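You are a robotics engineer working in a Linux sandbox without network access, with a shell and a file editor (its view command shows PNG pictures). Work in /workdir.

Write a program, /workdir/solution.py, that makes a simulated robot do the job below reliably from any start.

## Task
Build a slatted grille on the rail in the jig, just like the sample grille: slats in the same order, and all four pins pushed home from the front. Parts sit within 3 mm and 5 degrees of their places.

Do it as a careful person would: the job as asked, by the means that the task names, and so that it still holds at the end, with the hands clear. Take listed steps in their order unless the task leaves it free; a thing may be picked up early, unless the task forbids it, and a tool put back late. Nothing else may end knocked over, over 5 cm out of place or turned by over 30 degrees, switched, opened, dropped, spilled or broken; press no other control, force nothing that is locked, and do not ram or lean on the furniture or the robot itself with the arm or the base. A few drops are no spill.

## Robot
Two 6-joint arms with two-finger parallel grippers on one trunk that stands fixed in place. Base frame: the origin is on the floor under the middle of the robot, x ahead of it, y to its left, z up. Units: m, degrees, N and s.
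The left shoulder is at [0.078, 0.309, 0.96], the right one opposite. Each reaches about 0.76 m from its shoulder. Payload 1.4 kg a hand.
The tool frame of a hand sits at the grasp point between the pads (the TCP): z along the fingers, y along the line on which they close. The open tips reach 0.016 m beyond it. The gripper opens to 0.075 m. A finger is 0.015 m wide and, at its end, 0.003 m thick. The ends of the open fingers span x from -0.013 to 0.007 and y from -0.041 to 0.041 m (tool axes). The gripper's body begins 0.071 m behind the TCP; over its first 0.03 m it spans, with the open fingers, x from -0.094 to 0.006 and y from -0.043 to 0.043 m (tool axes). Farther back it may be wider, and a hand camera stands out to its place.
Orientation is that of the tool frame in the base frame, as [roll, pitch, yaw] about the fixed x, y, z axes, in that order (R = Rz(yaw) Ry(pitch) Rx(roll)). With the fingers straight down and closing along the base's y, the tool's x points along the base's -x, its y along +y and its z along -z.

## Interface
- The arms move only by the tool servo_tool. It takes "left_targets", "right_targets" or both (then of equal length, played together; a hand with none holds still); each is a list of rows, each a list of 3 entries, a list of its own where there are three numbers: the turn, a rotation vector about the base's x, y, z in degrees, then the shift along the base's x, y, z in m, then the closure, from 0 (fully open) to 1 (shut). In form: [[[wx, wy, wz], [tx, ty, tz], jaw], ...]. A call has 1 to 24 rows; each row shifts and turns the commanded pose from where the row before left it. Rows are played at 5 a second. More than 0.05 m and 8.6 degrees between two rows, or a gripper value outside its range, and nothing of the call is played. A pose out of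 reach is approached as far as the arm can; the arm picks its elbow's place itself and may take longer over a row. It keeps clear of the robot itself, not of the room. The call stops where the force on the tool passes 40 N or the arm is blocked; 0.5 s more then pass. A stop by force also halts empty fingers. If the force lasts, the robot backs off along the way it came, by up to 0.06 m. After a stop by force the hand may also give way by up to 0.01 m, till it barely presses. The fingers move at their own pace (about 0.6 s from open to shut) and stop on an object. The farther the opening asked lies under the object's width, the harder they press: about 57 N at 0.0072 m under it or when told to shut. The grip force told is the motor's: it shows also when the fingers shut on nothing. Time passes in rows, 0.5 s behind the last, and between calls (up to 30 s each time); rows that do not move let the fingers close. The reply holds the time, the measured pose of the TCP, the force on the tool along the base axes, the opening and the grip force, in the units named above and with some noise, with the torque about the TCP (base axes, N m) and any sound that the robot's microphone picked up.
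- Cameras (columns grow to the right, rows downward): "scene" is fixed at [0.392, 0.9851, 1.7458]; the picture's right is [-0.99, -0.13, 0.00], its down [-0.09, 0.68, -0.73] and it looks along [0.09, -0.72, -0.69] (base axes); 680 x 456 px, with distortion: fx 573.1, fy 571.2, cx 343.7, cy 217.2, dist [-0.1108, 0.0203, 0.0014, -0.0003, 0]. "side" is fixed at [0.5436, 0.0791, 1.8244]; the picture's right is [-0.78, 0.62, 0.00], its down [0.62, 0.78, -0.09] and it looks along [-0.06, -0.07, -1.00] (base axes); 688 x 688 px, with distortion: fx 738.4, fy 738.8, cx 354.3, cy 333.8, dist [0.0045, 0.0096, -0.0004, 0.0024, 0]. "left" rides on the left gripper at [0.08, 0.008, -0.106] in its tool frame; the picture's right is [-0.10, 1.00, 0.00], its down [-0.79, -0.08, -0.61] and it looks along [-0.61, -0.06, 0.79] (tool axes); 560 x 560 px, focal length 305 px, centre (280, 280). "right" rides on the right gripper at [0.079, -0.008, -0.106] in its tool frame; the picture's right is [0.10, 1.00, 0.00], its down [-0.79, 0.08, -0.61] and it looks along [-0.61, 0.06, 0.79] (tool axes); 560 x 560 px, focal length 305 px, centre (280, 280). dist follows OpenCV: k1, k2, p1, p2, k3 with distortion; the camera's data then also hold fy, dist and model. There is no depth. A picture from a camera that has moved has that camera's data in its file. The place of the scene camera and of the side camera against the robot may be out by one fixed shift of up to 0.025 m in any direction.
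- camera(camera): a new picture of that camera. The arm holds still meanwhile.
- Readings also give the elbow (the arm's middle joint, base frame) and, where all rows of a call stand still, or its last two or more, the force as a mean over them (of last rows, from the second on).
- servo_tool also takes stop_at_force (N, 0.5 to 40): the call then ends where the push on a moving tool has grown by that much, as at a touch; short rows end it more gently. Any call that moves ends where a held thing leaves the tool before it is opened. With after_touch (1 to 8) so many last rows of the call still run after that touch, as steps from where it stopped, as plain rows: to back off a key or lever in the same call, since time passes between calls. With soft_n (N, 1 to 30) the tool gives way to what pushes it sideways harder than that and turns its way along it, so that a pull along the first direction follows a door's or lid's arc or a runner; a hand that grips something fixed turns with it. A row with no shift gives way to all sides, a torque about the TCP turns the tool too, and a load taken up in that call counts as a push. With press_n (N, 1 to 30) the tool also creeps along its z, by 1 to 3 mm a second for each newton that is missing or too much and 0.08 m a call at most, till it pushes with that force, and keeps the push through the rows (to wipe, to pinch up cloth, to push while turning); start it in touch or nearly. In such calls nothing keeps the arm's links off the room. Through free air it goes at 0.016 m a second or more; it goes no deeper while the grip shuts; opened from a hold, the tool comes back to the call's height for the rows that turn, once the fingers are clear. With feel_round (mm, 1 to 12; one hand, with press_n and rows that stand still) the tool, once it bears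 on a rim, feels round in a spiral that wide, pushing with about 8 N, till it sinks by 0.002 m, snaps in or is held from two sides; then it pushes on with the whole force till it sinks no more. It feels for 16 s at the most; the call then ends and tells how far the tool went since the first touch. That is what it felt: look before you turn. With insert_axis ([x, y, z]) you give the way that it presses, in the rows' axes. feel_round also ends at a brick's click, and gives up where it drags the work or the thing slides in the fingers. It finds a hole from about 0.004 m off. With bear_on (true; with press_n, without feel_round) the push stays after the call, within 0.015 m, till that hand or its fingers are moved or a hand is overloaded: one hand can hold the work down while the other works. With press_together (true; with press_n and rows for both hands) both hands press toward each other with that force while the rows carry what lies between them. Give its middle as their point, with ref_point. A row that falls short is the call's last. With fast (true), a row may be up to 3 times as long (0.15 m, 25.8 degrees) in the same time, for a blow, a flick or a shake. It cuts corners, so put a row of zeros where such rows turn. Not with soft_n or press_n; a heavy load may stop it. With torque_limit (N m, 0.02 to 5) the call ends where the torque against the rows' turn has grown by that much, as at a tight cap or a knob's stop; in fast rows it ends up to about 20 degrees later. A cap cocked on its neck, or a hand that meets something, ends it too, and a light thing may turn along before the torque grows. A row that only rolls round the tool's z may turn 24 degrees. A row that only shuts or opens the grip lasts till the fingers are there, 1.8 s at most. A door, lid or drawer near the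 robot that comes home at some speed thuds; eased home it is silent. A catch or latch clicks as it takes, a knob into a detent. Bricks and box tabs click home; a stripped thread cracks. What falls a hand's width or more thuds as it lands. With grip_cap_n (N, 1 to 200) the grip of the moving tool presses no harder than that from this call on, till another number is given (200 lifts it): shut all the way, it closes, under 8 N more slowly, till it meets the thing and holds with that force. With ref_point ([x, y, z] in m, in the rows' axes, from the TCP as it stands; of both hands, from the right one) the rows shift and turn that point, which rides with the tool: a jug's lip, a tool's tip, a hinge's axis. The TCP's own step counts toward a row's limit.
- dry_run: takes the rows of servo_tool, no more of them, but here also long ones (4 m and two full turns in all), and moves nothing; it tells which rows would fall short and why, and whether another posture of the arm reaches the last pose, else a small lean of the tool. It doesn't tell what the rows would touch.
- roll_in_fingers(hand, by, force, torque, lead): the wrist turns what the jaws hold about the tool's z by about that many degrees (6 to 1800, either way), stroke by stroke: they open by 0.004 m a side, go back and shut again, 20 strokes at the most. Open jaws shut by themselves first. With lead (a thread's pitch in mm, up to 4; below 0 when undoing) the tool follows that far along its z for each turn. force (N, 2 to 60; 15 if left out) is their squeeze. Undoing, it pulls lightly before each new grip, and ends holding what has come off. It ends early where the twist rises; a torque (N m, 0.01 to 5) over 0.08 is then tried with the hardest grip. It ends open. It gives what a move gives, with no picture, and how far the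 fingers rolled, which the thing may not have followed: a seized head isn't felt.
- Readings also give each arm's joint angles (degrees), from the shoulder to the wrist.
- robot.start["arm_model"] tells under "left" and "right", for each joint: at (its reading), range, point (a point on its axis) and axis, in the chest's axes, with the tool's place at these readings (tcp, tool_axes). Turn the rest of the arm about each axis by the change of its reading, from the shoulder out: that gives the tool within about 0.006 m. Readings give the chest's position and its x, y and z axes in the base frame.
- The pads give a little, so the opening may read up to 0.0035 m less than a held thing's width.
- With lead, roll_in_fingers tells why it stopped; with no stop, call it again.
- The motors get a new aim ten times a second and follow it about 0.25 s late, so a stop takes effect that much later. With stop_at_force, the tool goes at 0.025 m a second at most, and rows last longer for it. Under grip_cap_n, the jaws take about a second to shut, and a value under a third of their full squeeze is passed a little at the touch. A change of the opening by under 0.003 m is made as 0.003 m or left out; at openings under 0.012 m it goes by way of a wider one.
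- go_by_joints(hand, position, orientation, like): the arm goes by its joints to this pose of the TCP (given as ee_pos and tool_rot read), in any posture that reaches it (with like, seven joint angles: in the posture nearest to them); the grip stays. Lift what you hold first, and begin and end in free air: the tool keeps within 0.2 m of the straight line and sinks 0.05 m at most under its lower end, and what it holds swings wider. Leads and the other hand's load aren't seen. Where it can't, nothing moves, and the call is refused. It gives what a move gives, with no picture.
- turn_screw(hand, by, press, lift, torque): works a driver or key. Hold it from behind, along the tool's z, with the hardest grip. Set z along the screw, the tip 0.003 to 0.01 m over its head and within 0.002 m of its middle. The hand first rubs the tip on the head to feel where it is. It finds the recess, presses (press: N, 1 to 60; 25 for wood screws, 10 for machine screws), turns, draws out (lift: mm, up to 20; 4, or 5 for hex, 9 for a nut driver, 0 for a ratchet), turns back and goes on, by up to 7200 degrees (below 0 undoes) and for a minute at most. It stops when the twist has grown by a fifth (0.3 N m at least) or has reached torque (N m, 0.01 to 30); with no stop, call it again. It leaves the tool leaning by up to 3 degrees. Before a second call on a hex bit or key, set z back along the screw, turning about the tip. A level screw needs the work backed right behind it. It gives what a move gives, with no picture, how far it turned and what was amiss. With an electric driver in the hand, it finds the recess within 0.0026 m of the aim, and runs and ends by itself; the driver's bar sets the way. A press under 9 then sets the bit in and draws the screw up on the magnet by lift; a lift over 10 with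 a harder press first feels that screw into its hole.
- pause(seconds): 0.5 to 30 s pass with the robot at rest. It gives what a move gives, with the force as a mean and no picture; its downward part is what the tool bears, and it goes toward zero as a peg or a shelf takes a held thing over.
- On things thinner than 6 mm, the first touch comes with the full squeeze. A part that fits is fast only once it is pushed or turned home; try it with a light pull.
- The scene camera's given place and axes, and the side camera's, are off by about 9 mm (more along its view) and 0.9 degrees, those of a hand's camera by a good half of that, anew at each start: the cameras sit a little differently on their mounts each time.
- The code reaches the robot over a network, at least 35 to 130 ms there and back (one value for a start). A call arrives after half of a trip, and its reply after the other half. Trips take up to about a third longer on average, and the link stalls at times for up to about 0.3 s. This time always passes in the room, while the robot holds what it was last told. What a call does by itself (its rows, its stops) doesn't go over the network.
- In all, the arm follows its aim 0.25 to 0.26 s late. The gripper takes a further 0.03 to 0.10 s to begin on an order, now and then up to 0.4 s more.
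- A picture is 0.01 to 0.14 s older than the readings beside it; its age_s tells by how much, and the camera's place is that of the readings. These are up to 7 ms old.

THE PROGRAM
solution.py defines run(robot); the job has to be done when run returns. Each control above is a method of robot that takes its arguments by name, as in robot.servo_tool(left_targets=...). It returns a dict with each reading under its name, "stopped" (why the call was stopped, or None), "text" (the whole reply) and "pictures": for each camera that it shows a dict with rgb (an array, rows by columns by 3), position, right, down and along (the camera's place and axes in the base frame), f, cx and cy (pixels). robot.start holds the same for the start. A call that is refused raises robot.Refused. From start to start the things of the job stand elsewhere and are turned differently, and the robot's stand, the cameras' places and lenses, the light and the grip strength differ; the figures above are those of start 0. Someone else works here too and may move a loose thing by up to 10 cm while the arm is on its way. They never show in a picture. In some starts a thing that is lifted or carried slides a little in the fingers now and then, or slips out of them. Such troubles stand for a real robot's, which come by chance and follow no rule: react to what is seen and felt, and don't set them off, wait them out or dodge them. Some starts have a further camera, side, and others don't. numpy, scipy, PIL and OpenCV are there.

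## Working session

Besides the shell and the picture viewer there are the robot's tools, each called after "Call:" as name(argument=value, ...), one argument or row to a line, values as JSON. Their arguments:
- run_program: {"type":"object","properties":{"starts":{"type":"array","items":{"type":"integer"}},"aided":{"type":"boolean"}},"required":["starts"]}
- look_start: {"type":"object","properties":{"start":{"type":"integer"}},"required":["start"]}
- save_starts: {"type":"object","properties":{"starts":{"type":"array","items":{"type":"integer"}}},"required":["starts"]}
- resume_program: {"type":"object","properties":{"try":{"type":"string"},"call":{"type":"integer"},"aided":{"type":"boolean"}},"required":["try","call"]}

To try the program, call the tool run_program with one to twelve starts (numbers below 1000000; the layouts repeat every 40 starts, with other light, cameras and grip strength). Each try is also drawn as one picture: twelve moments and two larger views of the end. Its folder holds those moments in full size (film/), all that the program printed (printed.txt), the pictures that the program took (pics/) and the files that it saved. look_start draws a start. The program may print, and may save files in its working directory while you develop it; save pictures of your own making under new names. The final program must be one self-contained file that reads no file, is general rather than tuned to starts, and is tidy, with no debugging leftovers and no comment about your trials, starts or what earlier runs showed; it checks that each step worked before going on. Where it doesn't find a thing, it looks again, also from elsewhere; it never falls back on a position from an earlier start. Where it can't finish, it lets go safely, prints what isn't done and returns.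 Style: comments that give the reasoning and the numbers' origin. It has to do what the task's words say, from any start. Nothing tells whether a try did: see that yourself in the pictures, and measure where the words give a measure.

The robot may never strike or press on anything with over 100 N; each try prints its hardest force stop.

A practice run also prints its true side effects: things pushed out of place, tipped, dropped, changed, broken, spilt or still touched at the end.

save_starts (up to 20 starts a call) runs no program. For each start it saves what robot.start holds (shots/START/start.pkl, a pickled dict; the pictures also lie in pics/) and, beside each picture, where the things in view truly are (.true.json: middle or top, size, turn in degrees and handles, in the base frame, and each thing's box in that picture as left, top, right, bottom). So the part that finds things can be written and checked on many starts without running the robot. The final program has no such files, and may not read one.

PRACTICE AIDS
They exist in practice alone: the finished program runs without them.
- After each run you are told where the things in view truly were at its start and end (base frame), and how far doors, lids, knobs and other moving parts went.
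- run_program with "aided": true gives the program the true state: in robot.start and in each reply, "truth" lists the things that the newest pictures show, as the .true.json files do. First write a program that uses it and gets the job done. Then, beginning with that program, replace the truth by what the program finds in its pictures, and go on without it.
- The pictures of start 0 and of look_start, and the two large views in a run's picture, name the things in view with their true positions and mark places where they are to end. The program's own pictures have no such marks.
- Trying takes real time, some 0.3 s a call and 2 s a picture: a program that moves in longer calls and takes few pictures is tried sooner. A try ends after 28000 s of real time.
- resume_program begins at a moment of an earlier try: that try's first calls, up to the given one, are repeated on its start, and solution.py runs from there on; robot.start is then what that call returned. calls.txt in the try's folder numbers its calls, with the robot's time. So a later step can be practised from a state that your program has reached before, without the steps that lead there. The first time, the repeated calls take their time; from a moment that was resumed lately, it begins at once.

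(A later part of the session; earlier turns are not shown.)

Call:
run_program(
  starts=[80,97,41,45,62,68],
)

```text
start 80: the program ran to its end; ended at 1658 s after 741 calls; force stops 0; side effects: sd slat6 is still touched; picture: runs/028_start80/film.png
truly, at the start (base frame, m): grille stile middle [0.412, 0.041, 0.749], turned -8.0 degrees; grille stile middle [0.503, 0.041, 0.749], turned -9.0 degrees; white slat middle [0.405, -0.25, 0.754], turned -90.0 degrees; beech slat middle [0.405, 0.29, 0.758], turned -90.0 degrees; walnut slat middle [0.557, -0.25, 0.754], turned -90.0 degrees; beech slat middle [0.443, 0.29, 0.758], turned -90.0 degrees; white slat middle [0.443, -0.25, 0.754], turned -90.0 degrees; beech slat middle [0.481, 0.29, 0.758], turned -90.0 degrees; white slat middle [0.481, -0.25, 0.754], turned -90.0 degrees; beech slat middle [0.519, 0.29, 0.758], turned -90.0 degrees; walnut slat middle [0.595, -0.25, 0.754], turned -90.0 degrees; beech slat middle [0.557, 0.29, 0.758], turned -90.0 degrees; white slat middle [0.519, -0.25, 0.754], turned -90.0 degrees; top grille rail middle [0.731, -0.158, 0.756], turned -108.0 degrees; walnut pin middle [0.67, 0.357, 0.757], turned -90.0 degrees; walnut pin middle [0.67, 0.312, 0.757], turned -90.0 degrees
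truly, at the end (base frame, m): grille stile middle [0.594, 0.107, 0.909], turned -90.0 degrees; grille stile middle [0.595, -0.066, 0.909], turned 90.0 degrees; white slat middle [0.595, 0.021, 0.826], turned -90.0 degrees; beech slat middle [0.595, 0.021, 0.843], turned -90.0 degrees; walnut slat middle [0.595, 0.021, 0.859], turned 90.0 degrees; beech slat middle [0.595, 0.021, 0.876], turned -90.0 degrees; white slat middle [0.595, 0.021, 0.892], turned -90.0 degrees; beech slat middle [0.594, 0.021, 0.909], turned 90.0 degrees; white slat middle [0.301, 0.361, 1.055], turned 14.0 degrees; beech slat middle [0.519, 0.29, 0.758], turned -90.0 degrees; walnut slat middle [0.595, -0.25, 0.754], turned -90.0 degrees; beech slat middle [0.557, 0.29, 0.758], turned -90.0 degrees; white slat middle [0.519, -0.25, 0.754], turned -90.0 degrees; top grille rail middle [0.731, -0.158, 0.756], turned -108.0 degrees; walnut pin middle [0.67, 0.357, 0.757], turned -90.0 degrees; walnut pin middle [0.67, 0.312, 0.757], turned -90.0 degrees
Not finished: no way to pick up the white slat. Not built in: top rail, beech slat, beech slat, white slat, white slat, walnut slat, pin, pin, pin, pin.

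start 97: the program ran to its end; ended at 2174 s after 1026 calls; force stops 0; side effects: none; picture: runs/028_start97/film.png
truly, at the start (base frame, m): grille stile middle [0.304, 0.041, 0.749], turned -12.0 degrees; grille stile middle [0.415, -0.002, 0.749], turned -1.0 degrees; white slat middle [0.305, -0.25, 0.754], turned -90.0 degrees; beech slat middle [0.305, 0.29, 0.758], turned -90.0 degrees; walnut slat middle [0.457, -0.25, 0.754], turned -90.0 degrees; beech slat middle [0.343, 0.29, 0.758], turned -90.0 degrees; white slat middle [0.343, -0.25, 0.754], turned -90.0 degrees; beech slat middle [0.381, 0.29, 0.758], turned -90.0 degrees; white slat middle [0.381, -0.25, 0.754], turned -90.0 degrees; beech slat middle [0.419, 0.29, 0.758], turned -90.0 degrees; walnut slat middle [0.495, -0.25, 0.754], turned -90.0 degrees; beech slat middle [0.457, 0.29, 0.758], turned -90.0 degrees; white slat middle [0.419, -0.25, 0.754], turned -90.0 degrees; top grille rail middle [0.709, -0.12, 0.756], turned -62.0 degrees; walnut pin middle [0.57, 0.357, 0.757], turned -90.0 degrees; walnut pin middle [0.57, 0.312, 0.757], turned -90.0 degrees
truly, at the end (base frame, m): grille stile middle [0.495, 0.107, 0.909], turned -90.0 degrees; grille stile middle [0.496, -0.067, 0.909], turned 90.0 degrees; white slat middle [0.495, 0.02, 0.826], turned -90.0 degrees; beech slat middle [0.495, 0.02, 0.843], turned -90.0 degrees; walnut slat middle [0.495, 0.02, 0.859], turned 90.0 degrees; beech slat middle [0.496, 0.02, 0.876], turned 90.0 degrees; white slat middle [0.495, 0.02, 0.892], turned -90.0 degrees; beech slat middle [0.495, 0.02, 0.908], turned -90.0 degrees; white slat middle [0.495, 0.02, 0.925], turned -90.0 degrees; beech slat middle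 [0.495, 0.021, 0.941], turned 90.0 degrees; walnut slat middle [0.495, 0.021, 0.958], turned 90.0 degrees; beech slat middle [0.495, 0.021, 0.974], turned -90.0 degrees; white slat middle [0.495, 0.021, 0.991], turned -90.0 degrees; top grille rail middle [0.496, 0.02, 1.015], turned -90.0 degrees; walnut pin middle [0.491, -0.07, 0.809], turned 92.0 degrees; walnut pin middle [0.49, 0.108, 0.809], turned 94.0 degrees
The grille is built.

start 41: the program ran to its end; ended at 1345 s after 583 calls; force stops 0; side effects: none; picture: runs/028_start41/film.png
truly, at the start (base frame, m): grille stile middle [0.372, 0.024, 0.749], turned -2.0 degrees; grille stile middle [0.458, -0.066, 0.749], turned -8.0 degrees; white slat middle [0.355, -0.3, 0.754], turned -90.0 degrees; beech slat middle [0.355, 0.24, 0.758], turned -90.0 degrees; walnut slat middle [0.507, -0.3, 0.754], turned -90.0 degrees; beech slat middle [0.393, 0.24, 0.758], turned -90.0 degrees; white slat middle [0.393, -0.3, 0.754], turned -90.0 degrees; beech slat middle [0.431, 0.24, 0.758], turned -90.0 degrees; white slat middle [0.431, -0.3, 0.754], turned -90.0 degrees; beech slat middle [0.469, 0.24, 0.758], turned -90.0 degrees; walnut slat middle [0.545, -0.3, 0.754], turned -90.0 degrees; beech slat middle [0.507, 0.24, 0.758], turned -90.0 degrees; white slat middle [0.469, -0.3, 0.754], turned -90.0 degrees; top grille rail middle [0.592, -0.309, 0.756], turned -92.0 degrees; walnut pin middle [0.62, 0.307, 0.757], turned -90.0 degrees; walnut pin middle [0.62, 0.262, 0.757], turned -90.0 degrees
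truly, at the end (base frame, m): grille stile middle [0.545, 0.057, 0.909], turned -90.0 degrees; grille stile middle [0.545, -0.117, 0.909], turned 92.0 degrees; white slat middle [0.544, -0.029, 0.826], turned -90.0 degrees; beech slat middle [0.544, -0.029, 0.843], turned -90.0 degrees; walnut slat middle [0.507, -0.3, 0.754], turned -90.0 degrees; beech slat middle [0.393, 0.24, 0.758], turned -90.0 degrees; white slat middle [0.393, -0.3, 0.754], turned -90.0 degrees; beech slat middle [0.431, 0.24, 0.758], turned -90.0 degrees; white slat middle [0.431, -0.3, 0.754], turned -90.0 degrees; beech slat middle [0.469, 0.24, 0.758], turned -90.0 degrees; walnut slat middle [0.545, -0.3, 0.754], turned -90.0 degrees; beech slat middle [0.507, 0.24, 0.758], turned -90.0 degrees; white slat middle [0.469, -0.3, 0.754], turned -90.0 degrees; top grille rail middle [0.592, -0.309, 0.756], turned -92.0 degrees; walnut pin middle [0.62, 0.307, 0.757], turned -90.0 degrees; walnut pin middle [0.62, 0.262, 0.757], turned -90.0 degrees
Not finished: a walnut slat is nowhere to be seen. Not built in: top rail, beech slat, beech slat, beech slat, beech slat, white slat, white slat, white slat, walnut slat, walnut slat, pin, pin, pin, pin.

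start 45: the program ran to its end; ended at 1935 s after 948 calls; force stops 0; side effects: none; picture: runs/028_start45/film.png
truly, at the start (base frame, m): grille stile middle [0.393, 0.049, 0.749], turned 1.0 degrees; grille stile middle [0.489, 0.045, 0.749], turned -16.0 degrees; white slat middle [0.405, -0.25, 0.754], turned -90.0 degrees; beech slat middle [0.405, 0.29, 0.758], turned -90.0 degrees; walnut slat middle [0.557, -0.25, 0.754], turned -90.0 degrees; beech slat middle [0.443, 0.29, 0.758], turned -90.0 degrees; white slat middle [0.443, -0.25, 0.754], turned -90.0 degrees; beech slat middle [0.481, 0.29, 0.758], turned -90.0 degrees; white slat middle [0.481, -0.25, 0.754], turned -90.0 degrees; beech slat middle [0.519, 0.29, 0.758], turned -90.0 degrees; walnut slat middle [0.595, -0.25, 0.754], turned -90.0 degrees; beech slat middle [0.557, 0.29, 0.758], turned -90.0 degrees; white slat middle [0.519, -0.25, 0.754], turned -90.0 degrees; top grille rail middle [0.785, -0.132, 0.756], turned 87.0 degrees; walnut pin middle [0.67, 0.358, 0.757], turned -90.0 degrees; walnut pin middle [0.67, 0.313, 0.757], turned -90.0 degrees
truly, at the end (base frame, m): grille stile middle [0.596, 0.107, 0.909], turned -90.0 degrees; grille stile middle [0.596, -0.067, 0.909], turned 90.0 degrees; white slat middle [0.595, 0.021, 0.826], turned -90.0 degrees; beech slat middle [0.595, 0.02, 0.843], turned -90.0 degrees; walnut slat middle [0.595, 0.02, 0.859], turned 90.0 degrees; beech slat middle [0.596, 0.02, 0.876], turned -90.0 degrees; white slat middle [0.596, 0.02, 0.892], turned -90.0 degrees; beech slat middle [0.596, 0.02, 0.908], turned 90.0 degrees; white slat middle [0.596, 0.02, 0.925], turned -90.0 degrees; beech slat middle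 [0.596, 0.021, 0.941], turned -90.0 degrees; walnut slat middle [0.596, 0.021, 0.958], turned 90.0 degrees; beech slat middle [0.596, 0.021, 0.974], turned -90.0 degrees; white slat middle [0.596, 0.021, 0.991], turned -90.0 degrees; top grille rail middle [0.596, 0.02, 1.015], turned 90.0 degrees; walnut pin middle [0.591, -0.069, 0.809], turned 90.0 degrees; walnut pin middle [0.591, 0.109, 0.809], turned 90.0 degrees
The grille is built.

start 62: the program ran to its end; ended at 1634 s after 787 calls; force stops 0; side effects: sd pin3 is still touched; picture: runs/028_start62/film.png
truly, at the start (base frame, m): grille stile middle [0.312, 0.069, 0.749], turned -7.0 degrees; grille stile middle [0.399, 0.162, 0.749], turned -9.0 degrees; white slat middle [0.305, -0.15, 0.754], turned -90.0 degrees; beech slat middle [0.305, 0.39, 0.758], turned -90.0 degrees; walnut slat middle [0.457, -0.15, 0.754], turned -90.0 degrees; beech slat middle [0.343, 0.39, 0.758], turned -90.0 degrees; white slat middle [0.343, -0.15, 0.754], turned -90.0 degrees; beech slat middle [0.381, 0.39, 0.758], turned -90.0 degrees; white slat middle [0.381, -0.15, 0.754], turned -90.0 degrees; beech slat middle [0.419, 0.39, 0.758], turned -90.0 degrees; walnut slat middle [0.495, -0.15, 0.754], turned -90.0 degrees; beech slat middle [0.457, 0.39, 0.758], turned -90.0 degrees; white slat middle [0.419, -0.15, 0.754], turned -90.0 degrees; top grille rail middle [0.647, 0.006, 0.756], turned -51.0 degrees; walnut pin middle [0.57, 0.457, 0.757], turned -90.0 degrees; walnut pin middle [0.57, 0.412, 0.757], turned -90.0 degrees
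truly, at the end (base frame, m): grille stile middle [0.495, 0.207, 0.909], turned -90.0 degrees; grille stile middle [0.495, 0.033, 0.909], turned 90.0 degrees; white slat middle [0.495, 0.119, 0.826], turned -90.0 degrees; beech slat middle [0.495, 0.121, 0.843], turned -90.0 degrees; walnut slat middle [0.495, 0.12, 0.859], turned -90.0 degrees; beech slat middle [0.495, 0.12, 0.876], turned -90.0 degrees; white slat middle [0.495, 0.12, 0.892], turned -90.0 degrees; beech slat middle [0.495, 0.12, 0.908], turned -90.0 degrees; white slat middle [0.495, 0.121, 0.925], turned -90.0 degrees; beech slat middle [0.495, 0.121, 0.941], turned -90.0 degrees; walnut slat middle [0.495, 0.121, 0.958], turned 90.0 degrees; beech slat middle [0.495, 0.121, 0.974], turned -90.0 degrees; white slat middle [0.495, 0.121, 0.991], turned -90.0 degrees; top grille rail middle [0.495, 0.12, 1.015], turned -90.0 degrees; walnut pin middle [0.57, 0.457, 0.757], turned -90.0 degrees; walnut pin middle [0.57, 0.412, 0.757], turned -90.0 degrees
Not finished: no way to pick up the pin. Not built in: pin, pin, pin, pin.

start 68: the program ran to its end; ended at 1786 s after 832 calls; force stops 0; side effects: none; picture: runs/028_start68/film.png
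truly, at the start (base frame, m): grille stile middle [0.409, 0.054, 0.749], turned 7.0 degrees; grille stile middle [0.519, 0.081, 0.749], turned -2.0 degrees; white slat middle [0.405, -0.2, 0.754], turned -90.0 degrees; beech slat middle [0.376, 0.347, 0.743], turned -90.0 degrees; walnut slat middle [0.557, -0.2, 0.754], turned -90.0 degrees; beech slat middle [0.443, 0.34, 0.758], turned -90.0 degrees; white slat middle [0.443, -0.2, 0.754], turned -90.0 degrees; beech slat middle [0.481, 0.34, 0.758], turned -90.0 degrees; white slat middle [0.481, -0.2, 0.754], turned -90.0 degrees; beech slat middle [0.519, 0.34, 0.758], turned -90.0 degrees; walnut slat middle [0.595, -0.2, 0.754], turned -90.0 degrees; beech slat middle [0.557, 0.34, 0.758], turned -90.0 degrees; white slat middle [0.519, -0.2, 0.754], turned -90.0 degrees; top grille rail middle [0.725, -0.175, 0.756], turned -103.0 degrees; walnut pin middle [0.67, 0.408, 0.757], turned -90.0 degrees; walnut pin middle [0.67, 0.363, 0.757], turned -90.0 degrees
truly, at the end (base frame, m): grille stile middle [0.595, 0.157, 0.909], turned -90.0 degrees; grille stile middle [0.595, -0.017, 0.909], turned 90.0 degrees; white slat middle [0.595, 0.071, 0.826], turned -90.0 degrees; beech slat middle [0.595, 0.071, 0.843], turned 90.0 degrees; walnut slat middle [0.595, 0.07, 0.859], turned -90.0 degrees; beech slat middle [0.595, 0.071, 0.876], turned 90.0 degrees; white slat middle [0.595, 0.071, 0.892], turned -90.0 degrees; beech slat middle [0.595, 0.07, 0.908], turned -90.0 degrees; white slat middle [0.595, 0.07, 0.925], turned -90.0 degrees; beech slat middle [0.595, 0.07, 0.941], turned -90.0 degrees; walnut slat middle [0.595, 0.07, 0.958], turned -90.0 degrees; beech slat middle [0.595, 0.07,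 0.974], turned -90.0 degrees; white slat middle [0.595, 0.07, 0.991], turned -90.0 degrees; top grille rail middle [0.595, 0.07, 1.015], turned -90.0 degrees; walnut pin middle [0.59, 0.159, 1.01], turned -101.0 degrees; walnut pin middle [0.59, -0.019, 1.01], turned 82.0 degrees
Not finished: the pin is not where it was. Not built in: pin.
```

```bash
cd /workdir && ./sm 028; sort -k3 -n /tmp/mem.txt | tail -1
```

```text
028_start41 st:2 st:1 wh:1,1 be:1,1 <296 a walnut slat is nowhere to be seen persist>add>find_again> <353 a walnut slat is nowhere to be seen persist>add>find_again> <410 a walnut slat is nowhere to be seen persist>add>find_again> <466 a walnut slat is nowhere to be seen persist>add>find_again> <524 a walnut slat is nowhere to be seen persist>add>find_again> <581 a walnut slat is nowhere to be seen persist>add>find_again> | [583] real 1372 cpu 354 MB 816 began 23:06
028_start45 st:1 st:1 wh:1,1 be:1,1 wa:1,1 be:1,1 wh:1,1 be:1,1 wh:1,1 be:1,6 wa:1,1 be:1,1 wh:1,1 to:D,D,D,12,9 pi:1,P <763 left hand met something fetch>take_up>pick>reach> pi:1,P pi:3,P pi:1,P pi: pi: pi:P pi:P | [948] real 2429 cpu 256 MB 503 began 23:06
028_start62 st:1 st:1 wh:1,1 be:1,1 wa:1,1 be:1,1 wh:1,1 be:1,1 wh:1,1 be:1,3 wa:1,1 be:1,1 wh:1,1 <648 left arm was stopped on its way see_home>proud>view>travel> to:3,5,2,1,P <739 pin LOST leave>see_home>proud>lose> <785 no way to pick up pin bring>fetch>take_up>draw_near> <785 no way to pick up pin bring>fetch>take_up>draw_near> <785 no way to pick up pin bring>fetch>take_up>draw_near> <785 no way to pick up pin bring>fetch>take_up>draw_near> <785 no way to pick up pin bring>fetch>take_up>draw_near> | [787] real 2149 cpu 263 MB 533 began 23:07
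028_start68 st:1 st:4 wh:1,1 be:1,2 wa:1,1 be:1,1 wh:1,1 be:1,1 wh:1,1 be:1,1 wa:1,1 be:1,9 wh:1,1 to:D,1,1 pi:2,P <717 pin LOST fetch>take_up>pick>lose> pi:1,P pi:1,P <793 pin LOST take_up>pick>hover_over>lose> <799 pin LOST take_up>pick>hover_over>lose> <800 left arm was stopped on its way find_again>search>view>travel> <812 pin LOST fetch>take_up>pick>lose> <818 pin LOST take_up>pick>hover_over>lose> <830 pin LOST fetch>take_up>pick>lose> | [832] real 2207 cpu 250 MB 450 began 23:06
028_start80 st:1 st:2 wh:1,1 be:1,1 wa:6,2 be:1,1 wh:19,2 be:1,1 <511 white slat didn't go in persist>add>set_slat>seek> <551 white slat LOST leave>see_home>proud>lose> <609 a white slat is nowhere to be seen persist>add>find_again> <666 a white slat is nowhere to be seen persist>add>find_again> <723 a white slat is nowhere to be seen persist>add>find_again> <739 no way to pick up white slat bring>fetch>take_up>draw_near> | [741] real 2114 cpu 289 MB 765 began 23:06
028_start97 st:3 st:1 wh:1,2,S <201 no good hold on beech slat add>set_slat>bring>fetch> be:1,1 wa:1,1 be:1,1 wh:1,1 be:1,1 wh:1,1 be:1,1 wa:1,1 be:1,1 wh:1,1 to:D,2,3,P <732 pin LOST leave>see_home>proud>lose> <789 a pin is nowhere to be seen persist>add>find_again> <848 a pin is nowhere to be seen persist>add>find_again> <864 pin LOST take_up>pick>hover_over>lose> pi:1,1,P pi:1,P pi:2,P pi:1,P pi: pi: pi: pi: | [1026] real 2754 cpu 347 MB 705 began 23:07
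Mem:            3984        2732        1023          13         463        1252
```

```bash
cd /workdir && wc -l src/*.py && ./sm 028
```

```text
    15 src/00_head.py
   101 src/10_geom.py
    97 src/20_shape.py
   111 src/25_parts.py
   245 src/30_arm.py
   206 src/40_vision.py
   223 src/50_belief.py
   159 src/55_find.py
   108 src/60_space.py
   314 src/70_cell.py
   175 src/75_survey.py
   425 src/80_grasp.py
   347 src/85_build.py
  2526 total
028_start41 st:2 st:1 wh:1,1 be:1,1 <296 a walnut slat is nowhere to be seen persist>add>find_again> <353 a walnut slat is nowhere to be seen persist>add>find_again> <410 a walnut slat is nowhere to be seen persist>add>find_again> <466 a walnut slat is nowhere to be seen persist>add>find_again> <524 a walnut slat is nowhere to be seen persist>add>find_again> <581 a walnut slat is nowhere to be seen persist>add>find_again> | [583] real 1372 cpu 354 MB 816 began 23:06
028_start45 st:1 st:1 wh:1,1 be:1,1 wa:1,1 be:1,1 wh:1,1 be:1,1 wh:1,1 be:1,6 wa:1,1 be:1,1 wh:1,1 to:D,D,D,12,9 pi:1,P <763 left hand met something fetch>take_up>pick>reach> pi:1,P pi:3,P pi:1,P pi: pi: pi:P pi:P | [948] real 2429 cpu 256 MB 503 began 23:06
028_start62 st:1 st:1 wh:1,1 be:1,1 wa:1,1 be:1,1 wh:1,1 be:1,1 wh:1,1 be:1,3 wa:1,1 be:1,1 wh:1,1 <648 left arm was stopped on its way see_home>proud>view>travel> to:3,5,2,1,P <739 pin LOST leave>see_home>proud>lose> <785 no way to pick up pin bring>fetch>take_up>draw_near> <785 no way to pick up pin bring>fetch>take_up>draw_near> <785 no way to pick up pin bring>fetch>take_up>draw_near> <785 no way to pick up pin bring>fetch>take_up>draw_near> <785 no way to pick up pin bring>fetch>take_up>draw_near> | [787] real 2149 cpu 263 MB 533 began 23:07
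028_start68 st:1 st:4 wh:1,1 be:1,2 wa:1,1 be:1,1 wh:1,1 be:1,1 wh:1,1 be:1,1 wa:1,1 be:1,9 wh:1,1 to:D,1,1 pi:2,P <717 pin LOST fetch>take_up>pick>lose> pi:1,P pi:1,P <793 pin LOST take_up>pick>hover_over>lose> <799 pin LOST take_up>pick>hover_over>lose> <800 left arm was stopped on its way find_again>search>view>travel> <812 pin LOST fetch>take_up>pick>lose> <818 pin LOST take_up>pick>hover_over>lose> <830 pin LOST fetch>take_up>pick>lose> | [832] real 2207 cpu 250 MB 450 began 23:06
028_start80 st:1 st:2 wh:1,1 be:1,1 wa:6,2 be:1,1 wh:19,2 be:1,1 <511 white slat didn't go in persist>add>set_slat>seek> <551 white slat LOST leave>see_home>proud>lose> <609 a white slat is nowhere to be seen persist>add>find_again> <666 a white slat is nowhere to be seen persist>add>find_again> <723 a white slat is nowhere to be seen persist>add>find_again> <739 no way to pick up white slat bring>fetch>take_up>draw_near> | [741] real 2114 cpu 289 MB 765 began 23:06
028_start97 st:3 st:1 wh:1,2,S <201 no good hold on beech slat add>set_slat>bring>fetch> be:1,1 wa:1,1 be:1,1 wh:1,1 be:1,1 wh:1,1 be:1,1 wa:1,1 be:1,1 wh:1,1 to:D,2,3,P <732 pin LOST leave>see_home>proud>lose> <789 a pin is nowhere to be seen persist>add>find_again> <848 a pin is nowhere to be seen persist>add>find_again> <864 pin LOST take_up>pick>hover_over>lose> pi:1,1,P pi:1,P pi:2,P pi:1,P pi: pi: pi: pi: | [1026] real 2754 cpu 347 MB 705 began 23:07
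```

```bash
cd /workdir && cat src/00_head.py src/10_geom.py src/20_shape.py src/25_parts.py
```

```text
"""Builds the slatted grille on the rail in the jig."""
import copy
import functools
import itertools
import math

import cv2
import numpy as np
from scipy.spatial import ConvexHull
from scipy.spatial.transform import Rotation

MM = 0.001
DEG = np.pi / 180
X, Y, Z = np.eye(3)
BENCH = 0.74  # height of the bench top; the arms' calibration takes up a centimetre or two


# ----------------------------------------------------------------------------
# Poses: 4 x 4 matrices. A twist is (shift, rotation vector) in the pose's own axes.
# ----------------------------------------------------------------------------

def norm(v):
    return float(np.sqrt(np.dot(v, v)))


def unit(v):
    v = np.asarray(v, float)
    return v / np.maximum(np.linalg.norm(v, axis=-1, keepdims=True), 1e-12)


def skew(v):
    return np.array([[0, -v[2], v[1]], [v[2], 0, -v[0]], [-v[1], v[0], 0]])


def rot(vector):
    return cv2.Rodrigues(np.array(vector, float))[0]


def rotvec(matrix):
    sine = np.array([matrix[2, 1] - matrix[1, 2], matrix[0, 2] - matrix[2, 0],
                     matrix[1, 0] - matrix[0, 1]]) / 2
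    if np.trace(matrix) > 2.999:  # OpenCV rounds very small turns to zero
        return sine
    return cv2.Rodrigues(np.ascontiguousarray(matrix))[0].ravel()


def pose(position=(0, 0, 0), rotation=None):
    T = np.eye(4)
    T[:3, 3] = position
    if rotation is not None:
        T[:3, :3] = rotation
    return T


def poses(positions, vectors):
    """Many poses at once, from positions and rotation vectors."""
    positions, vectors = np.broadcast_arrays(positions, vectors)
    T = np.tile(np.eye(4), (len(positions), 1, 1))
    T[:, :3, 3], T[:, :3, :3] = positions, Rotation.from_rotvec(np.array(vectors)).as_matrix()
    return T


def spin(axis, degrees):
    return pose(rotation=rot(axis * degrees * DEG))


def from_axes(position, axes):
    """A pose from three axes that were rounded for printing."""
    return pose(position, Rotation.from_matrix(np.transpose(axes)).as_matrix())


def inv(T):
    return pose(-T[:3, 3] @ T[:3, :3], T[:3, :3].T)


def at(T, points):
    """Points given in the frame T, in the frame that T is given in."""
    return np.asarray(points, float) @ T[:3, :3].T + T[:3, 3]


def nudged(T, twist):
    return T @ pose(twist[:3], rot(twist[3:]))


def twist_between(A, B):
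    D = inv(A) @ B
    return np.r_[D[:3, 3], rotvec(D[:3, :3])]


def apart(A, B):
    """The distance between two poses; a turn counts by how far it moves a point 0.1 m away."""
    return norm(twist_between(A, B) * (1, 1, 1, 0.1, 0.1, 0.1))


def between(A, B, shares):
    """Poses on the straight way from A to B."""
    steps = np.outer(shares, twist_between(A, B))
    return A @ poses(steps[:, :3], steps[:, 3:])


def adjoint(T):
    """Takes a twist in the axes of T to the frame that T is given in."""
    A = np.zeros((6, 6))
    A[:3, :3] = A[3:, 3:] = T[:3, :3]
    A[:3, 3:] = skew(T[:3, 3]) @ T[:3, :3]
    return A


def shifted(T, shift):
    return pose(shift) @ T


def turned(T, vector, about=None):
    """T turned by a rotation vector (outer axes) about a point, by default its own origin."""
    about = T[:3, 3] if about is None else np.asarray(about, float)
    return pose(about, rot(vector)) @ pose(-about) @ T


# ----------------------------------------------------------------------------
# Shapes: convex solids, which hide and collide, and the edges that a camera sees
# ----------------------------------------------------------------------------

ANY, BEECH, PINE, WHITE, WALNUT, BLUE, HOLE, ROBOT = range(8)


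class Solid:
    """A convex solid: its corners, its face planes, and probes along its edges."""

    SPACING = 4 * MM  # less than the thinnest part, so that nothing slips between two probes

    def __init__(self, corners, material):
        self.corners, self.material = corners, material
        self.planes = np.unique(ConvexHull(corners).equations.round(7), axis=0)
        on = np.abs(corners @ self.planes[:, :3].T + self.planes[:, 3]) < 1e-6
        self.probes = np.vstack([
            np.linspace(corners[i], corners[j], int(norm(corners[i] - corners[j]) / self.SPACING) + 2)
            for i, j in itertools.combinations(range(len(corners)), 2) if (on[i] & on[j]).sum() > 1])

    def distance(self, points, T):
        """The least distance (erring low, negative inside) of points in the frame T."""
        planes = self.planes @ T
        return (planes[:, :3] @ points.T + planes[:, 3:]).max(0).min()


class Shape:
    """Built in millimetres, kept in metres."""

    STEP = 1.5 * MM  # edge samples: about 3 px apart at a hand camera's working distance

    def __init__(self):
        self.solids, self.screws = [], []
        self.lines = []  # (start, end, two face normals, rounding, material, inner material)

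    def hull(self, corners, material):
        self.solids.append(Solid(np.array(list(corners), float) * MM, material))
        return self

    def line(self, a, b, n1, n2, material, rounding=0.0, inner=-1):
        self.lines.append(np.r_[np.multiply(a, MM), np.multiply(b, MM), n1, n2, rounding * MM,
                                material, inner])

    def prism(self, outline, z, material, rounding):
        """An anticlockwise outline in x and y, drawn out along z."""
        low, high = (np.c_[outline, np.full(len(outline), h)] for h in z)
        side = unit(np.cross(np.roll(low, -1, 0) - low, Z))
        for i in range(len(low)):
            j = (i + 1) % len(low)
            self.line(low[i], low[j], side[i], -Z, material, rounding)
            self.line(high[i], high[j], side[i], Z, material, rounding)
            self.line(low[i], high[i], side[i], side[i - 1], material, rounding * (len(low) == 4))
        return self.hull(np.r_[low, high], material)

    def box(self, x, y, z, material, rounding=0.0):
        (x0, x1), (y0, y1), z = (sorted(v) if np.ndim(v) else (-v, v) for v in (x, y, z))
        return self.prism([(x0, y0), (x1, y0), (x1, y1), (x0, y1)], z, material, rounding)

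    def bulk(self, x, y, z, material):
        """A box whose edges are not looked for."""
        return self.hull(itertools.product(*(v if np.ndim(v) else (-v, v) for v in (x, y, z))), material)

    def rod(self, radius, z, material, rounding=0.0):
        return self.prism(ring(radius, 16), z, material, rounding)

    def patch(self, centre, u, v, outline, material, inner):
        """A hole or screw head in the face whose normal is u x v."""
        points = np.asarray(centre, float) + np.asarray(outline) @ np.array([u, v])
        face = np.cross(u, v)
        for a, b in zip(points, np.roll(points, -1, 0)):
            self.line(a, b, face, unit(np.cross(face, b - a)), material, 0, inner)
        return self

    def done(self):
        self.lines = np.array(self.lines).reshape(-1, 15)
        length = np.linalg.norm(self.lines[:, 3:6] - self.lines[:, :3], axis=1)
        count = np.maximum(1, (length / self.STEP).astype(int))
        self.line_of = np.repeat(np.arange(len(count)), count)
        self.rank = np.arange(count.sum()) - np.repeat(np.cumsum(count) - count, count)
        self.part = (self.rank + 0.5) / count[self.line_of]
        self.rank -= count[self.line_of] // 2
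        ends = self.lines[self.line_of]
        self.points = ends[:, :3] + self.part[:, None] * (ends[:, 3:6] - ends[:, :3])
        self.corners = np.vstack([solid.corners for solid in self.solids])
        return self


def ring(radius, sides):
    """A polygon whose sides' middles lie on the circle."""
    angle = np.arange(sides) * 2 * np.pi / sides
    return radius / np.cos(np.pi / sides) * np.c_[np.cos(angle), np.sin(angle)]


def oblong(u, v):
    return np.array([(-u, -v), (u, -v), (u, v), (-u, v)])


# ----------------------------------------------------------------------------
# The things of the job. Sizes (mm) were measured by fitting these shapes to pictures.
# Fixtures have their origin on the bench, x away from the robot. Slats, stiles and
# the rail have theirs in the middle: x through the grille, y along them.
# ----------------------------------------------------------------------------

RAIL_TOP = 80     # top of the bottom rail over the bench, in the jig and in the sample
SHOULDER = 89.5   # half a stile's length without its tenons
TENON = 22        # a tenon's length
JOINT_Y = 89      # mortises and pin holes, from a rail's middle
HOLE_DEPTH = 11   # pin holes, from a rail's mortised face
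STILE_Y = 87      # a stile's middle, from the grille's
SLAT_WIDTH = {BEECH: 20, WHITE: 13, WALNUT: 13}
SLAT_COUNT = {BEECH: 5, WHITE: 4, WALNUT: 2}
SLOTS = range(-95, 96, 38)            # a rack's slots along its x, their floor 8 mm up
SOCKETS = (-67.5, -22.5, 22.5, 67.5)  # the pin block's holes along its y


def add_rail(shape, back, face):
    """A rail between the heights of its plain back and its mortised face."""
    out = np.sign(face - back)
    shape.box(9, 100, (back, face), BEECH, 0.1)
    for end in (JOINT_Y, -JOINT_Y):
        shape.patch((0, end, face), X, out * Y, oblong(4.15, 7.1), BEECH, HOLE)
        for side in (1, -1):
            shape.patch((9 * side, end, face - out * HOLE_DEPTH), side * Y, Z, ring(2.9, 10), BEECH, HOLE)
    return shape


def add_screws(shape, places):
    for place in places:
        shape.patch(place, X, Y, ring(3.5, 8), PINE, BLUE).screws.append(np.multiply(place, MM))
    return shape


def jig_shape():
    shape = add_rail(Shape(), 40, RAIL_TOP).box(40, 125, (0, 40), PINE, 0.8)
    for side in (1, -1):
        shape.box(14, (side * 100.5, side * 122), (40, 140), PINE, 0.8)
        shape.box((side * 9.5, side * 30), 70, (40, 68), PINE, 0.8)
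    return add_screws(shape, itertools.product((28, -28), (112, -112), [40])).done()


def rack_shape(veiled):
    """Until the parts are surveyed, a veil over each seat hides what a part there would hide."""
    shape = Shape().box(112, 60, (0, 8), PINE, 0.8)
    walls = [-112] + [slot + half for slot in SLOTS for half in (-3.5, 3.5)] + [112]
    for ridge in zip(walls[::2], walls[1::2]):
        shape.box(ridge, 60, (8, 12), PINE, 0.8)
    for slot in SLOTS if veiled else ():
        shape.bulk((slot - 2, slot + 2), 81, (12, 26), ROBOT)
    return add_screws(shape, [(-106, 54, 12), (106, -54, 12)]).done()


def block_shape():
    return add_screws(Shape().box(18, 90, (0, 16), PINE, 0.8), [(-12, 84, 16), (12, -84, 16)]).done()


def sample_shape():
    low, high = RAIL_TOP, RAIL_TOP + 2 * SHOULDER
    shape = Shape().box(39.5, 110, (0, 39.5), PINE, 0.8).bulk(3, 80, (low, high), ANY)
    shape.box(9, 100, (40, low), BEECH).box(9, 100, (high, high + 32), BEECH)
    return shape.box(9, (74, 100), (low, high), BEECH).box(9, (-74, -100), (low, high), BEECH).done()


def stile_shape():
    """The groove is on the side of +z."""
    shape = Shape().box(9, SHOULDER, (-13, 5), BEECH, 0.1)
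    for end in (1, -1):
        shape.box((end * 3.9, end * 9), SHOULDER, (5, 13), BEECH, 0.1)
        shape.box(3.85, (end * SHOULDER, end * (SHOULDER + TENON)), (-9, 5), PINE, 0.8)
        for side in (1, -1):
            shape.patch((3.85 * side, end * (SHOULDER + HOLE_DEPTH), STILE_Y - JOINT_Y), side * Y, Z,
                        ring(3.3, 10), PINE, HOLE)
    return shape.done()


def pin_shape():
    """The origin is under the head, and the shaft points along -z."""
    return Shape().rod(6.5, (0, 9), WALNUT, 1.5).rod(3, (-17, 0), WALNUT).done()


class Kind:
    """A sort of thing: its shape, the turns that leave it the same, the ways it can lie, and
    a rough shape by which to spot it."""

    def __init__(self, name, shape, same, rests, rough=None):
        self.name, self.shape, self.same = name, shape, np.array(same)
        self.rests = [shifted(T, -Z * at(T, shape.corners)[:, 2].min()) for T in rests]
        self.rough = rough.done() if rough else shape
        self.half = self.rough.corners.max(0)


UPRIGHT, FLAT, UPSIDE_DOWN = spin(Y, 0), spin(Y, 90), spin(Y, 180)
END_FOR_END = [UPRIGHT, spin(Z, 180)]
JIG = Kind("jig", jig_shape(), END_FOR_END, [UPRIGHT],
           Shape().box(9, 100, (64, RAIL_TOP), BEECH).box(40, 125, (0, 40), PINE))
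RACK = Kind("rack", rack_shape(veiled=True), END_FOR_END, [UPRIGHT], Shape().box(112, 60, (0, 12), PINE))
BARE_RACK = rack_shape(veiled=False)
BLOCK = Kind("pin block", block_shape(), END_FOR_END, [UPRIGHT])
SAMPLE = Kind("sample grille", sample_shape(), END_FOR_END, [UPRIGHT],
              Shape().box(39.5, 110, (0, 40), PINE).box(9, 100, (40, 291), BEECH))
STILE = Kind("stile", stile_shape(), END_FOR_END, [FLAT, UPRIGHT], Shape().box(9, SHOULDER, 13, BEECH))
RAIL = Kind("top rail", add_rail(Shape(), 16, -16).done(), END_FOR_END, [UPRIGHT, FLAT])
# A fallen pin leans on its head's rim and its tip: 3.5 mm down over 17 mm is 11 degrees.
PIN = Kind("pin", pin_shape(), [spin(Z, a) for a in range(0, 360, 15)], [spin(Y, 79), UPSIDE_DOWN])
SLATS = {material: Kind(name + " slat", Shape().box(3, 81, SLAT_WIDTH[material] / 2, material, 0.85).done(),
                        END_FOR_END + [spin(X, 180), UPSIDE_DOWN], [FLAT, UPRIGHT])
         for material, name in ((BEECH, "beech"), (WHITE, "white"), (WALNUT, "walnut"))}
```

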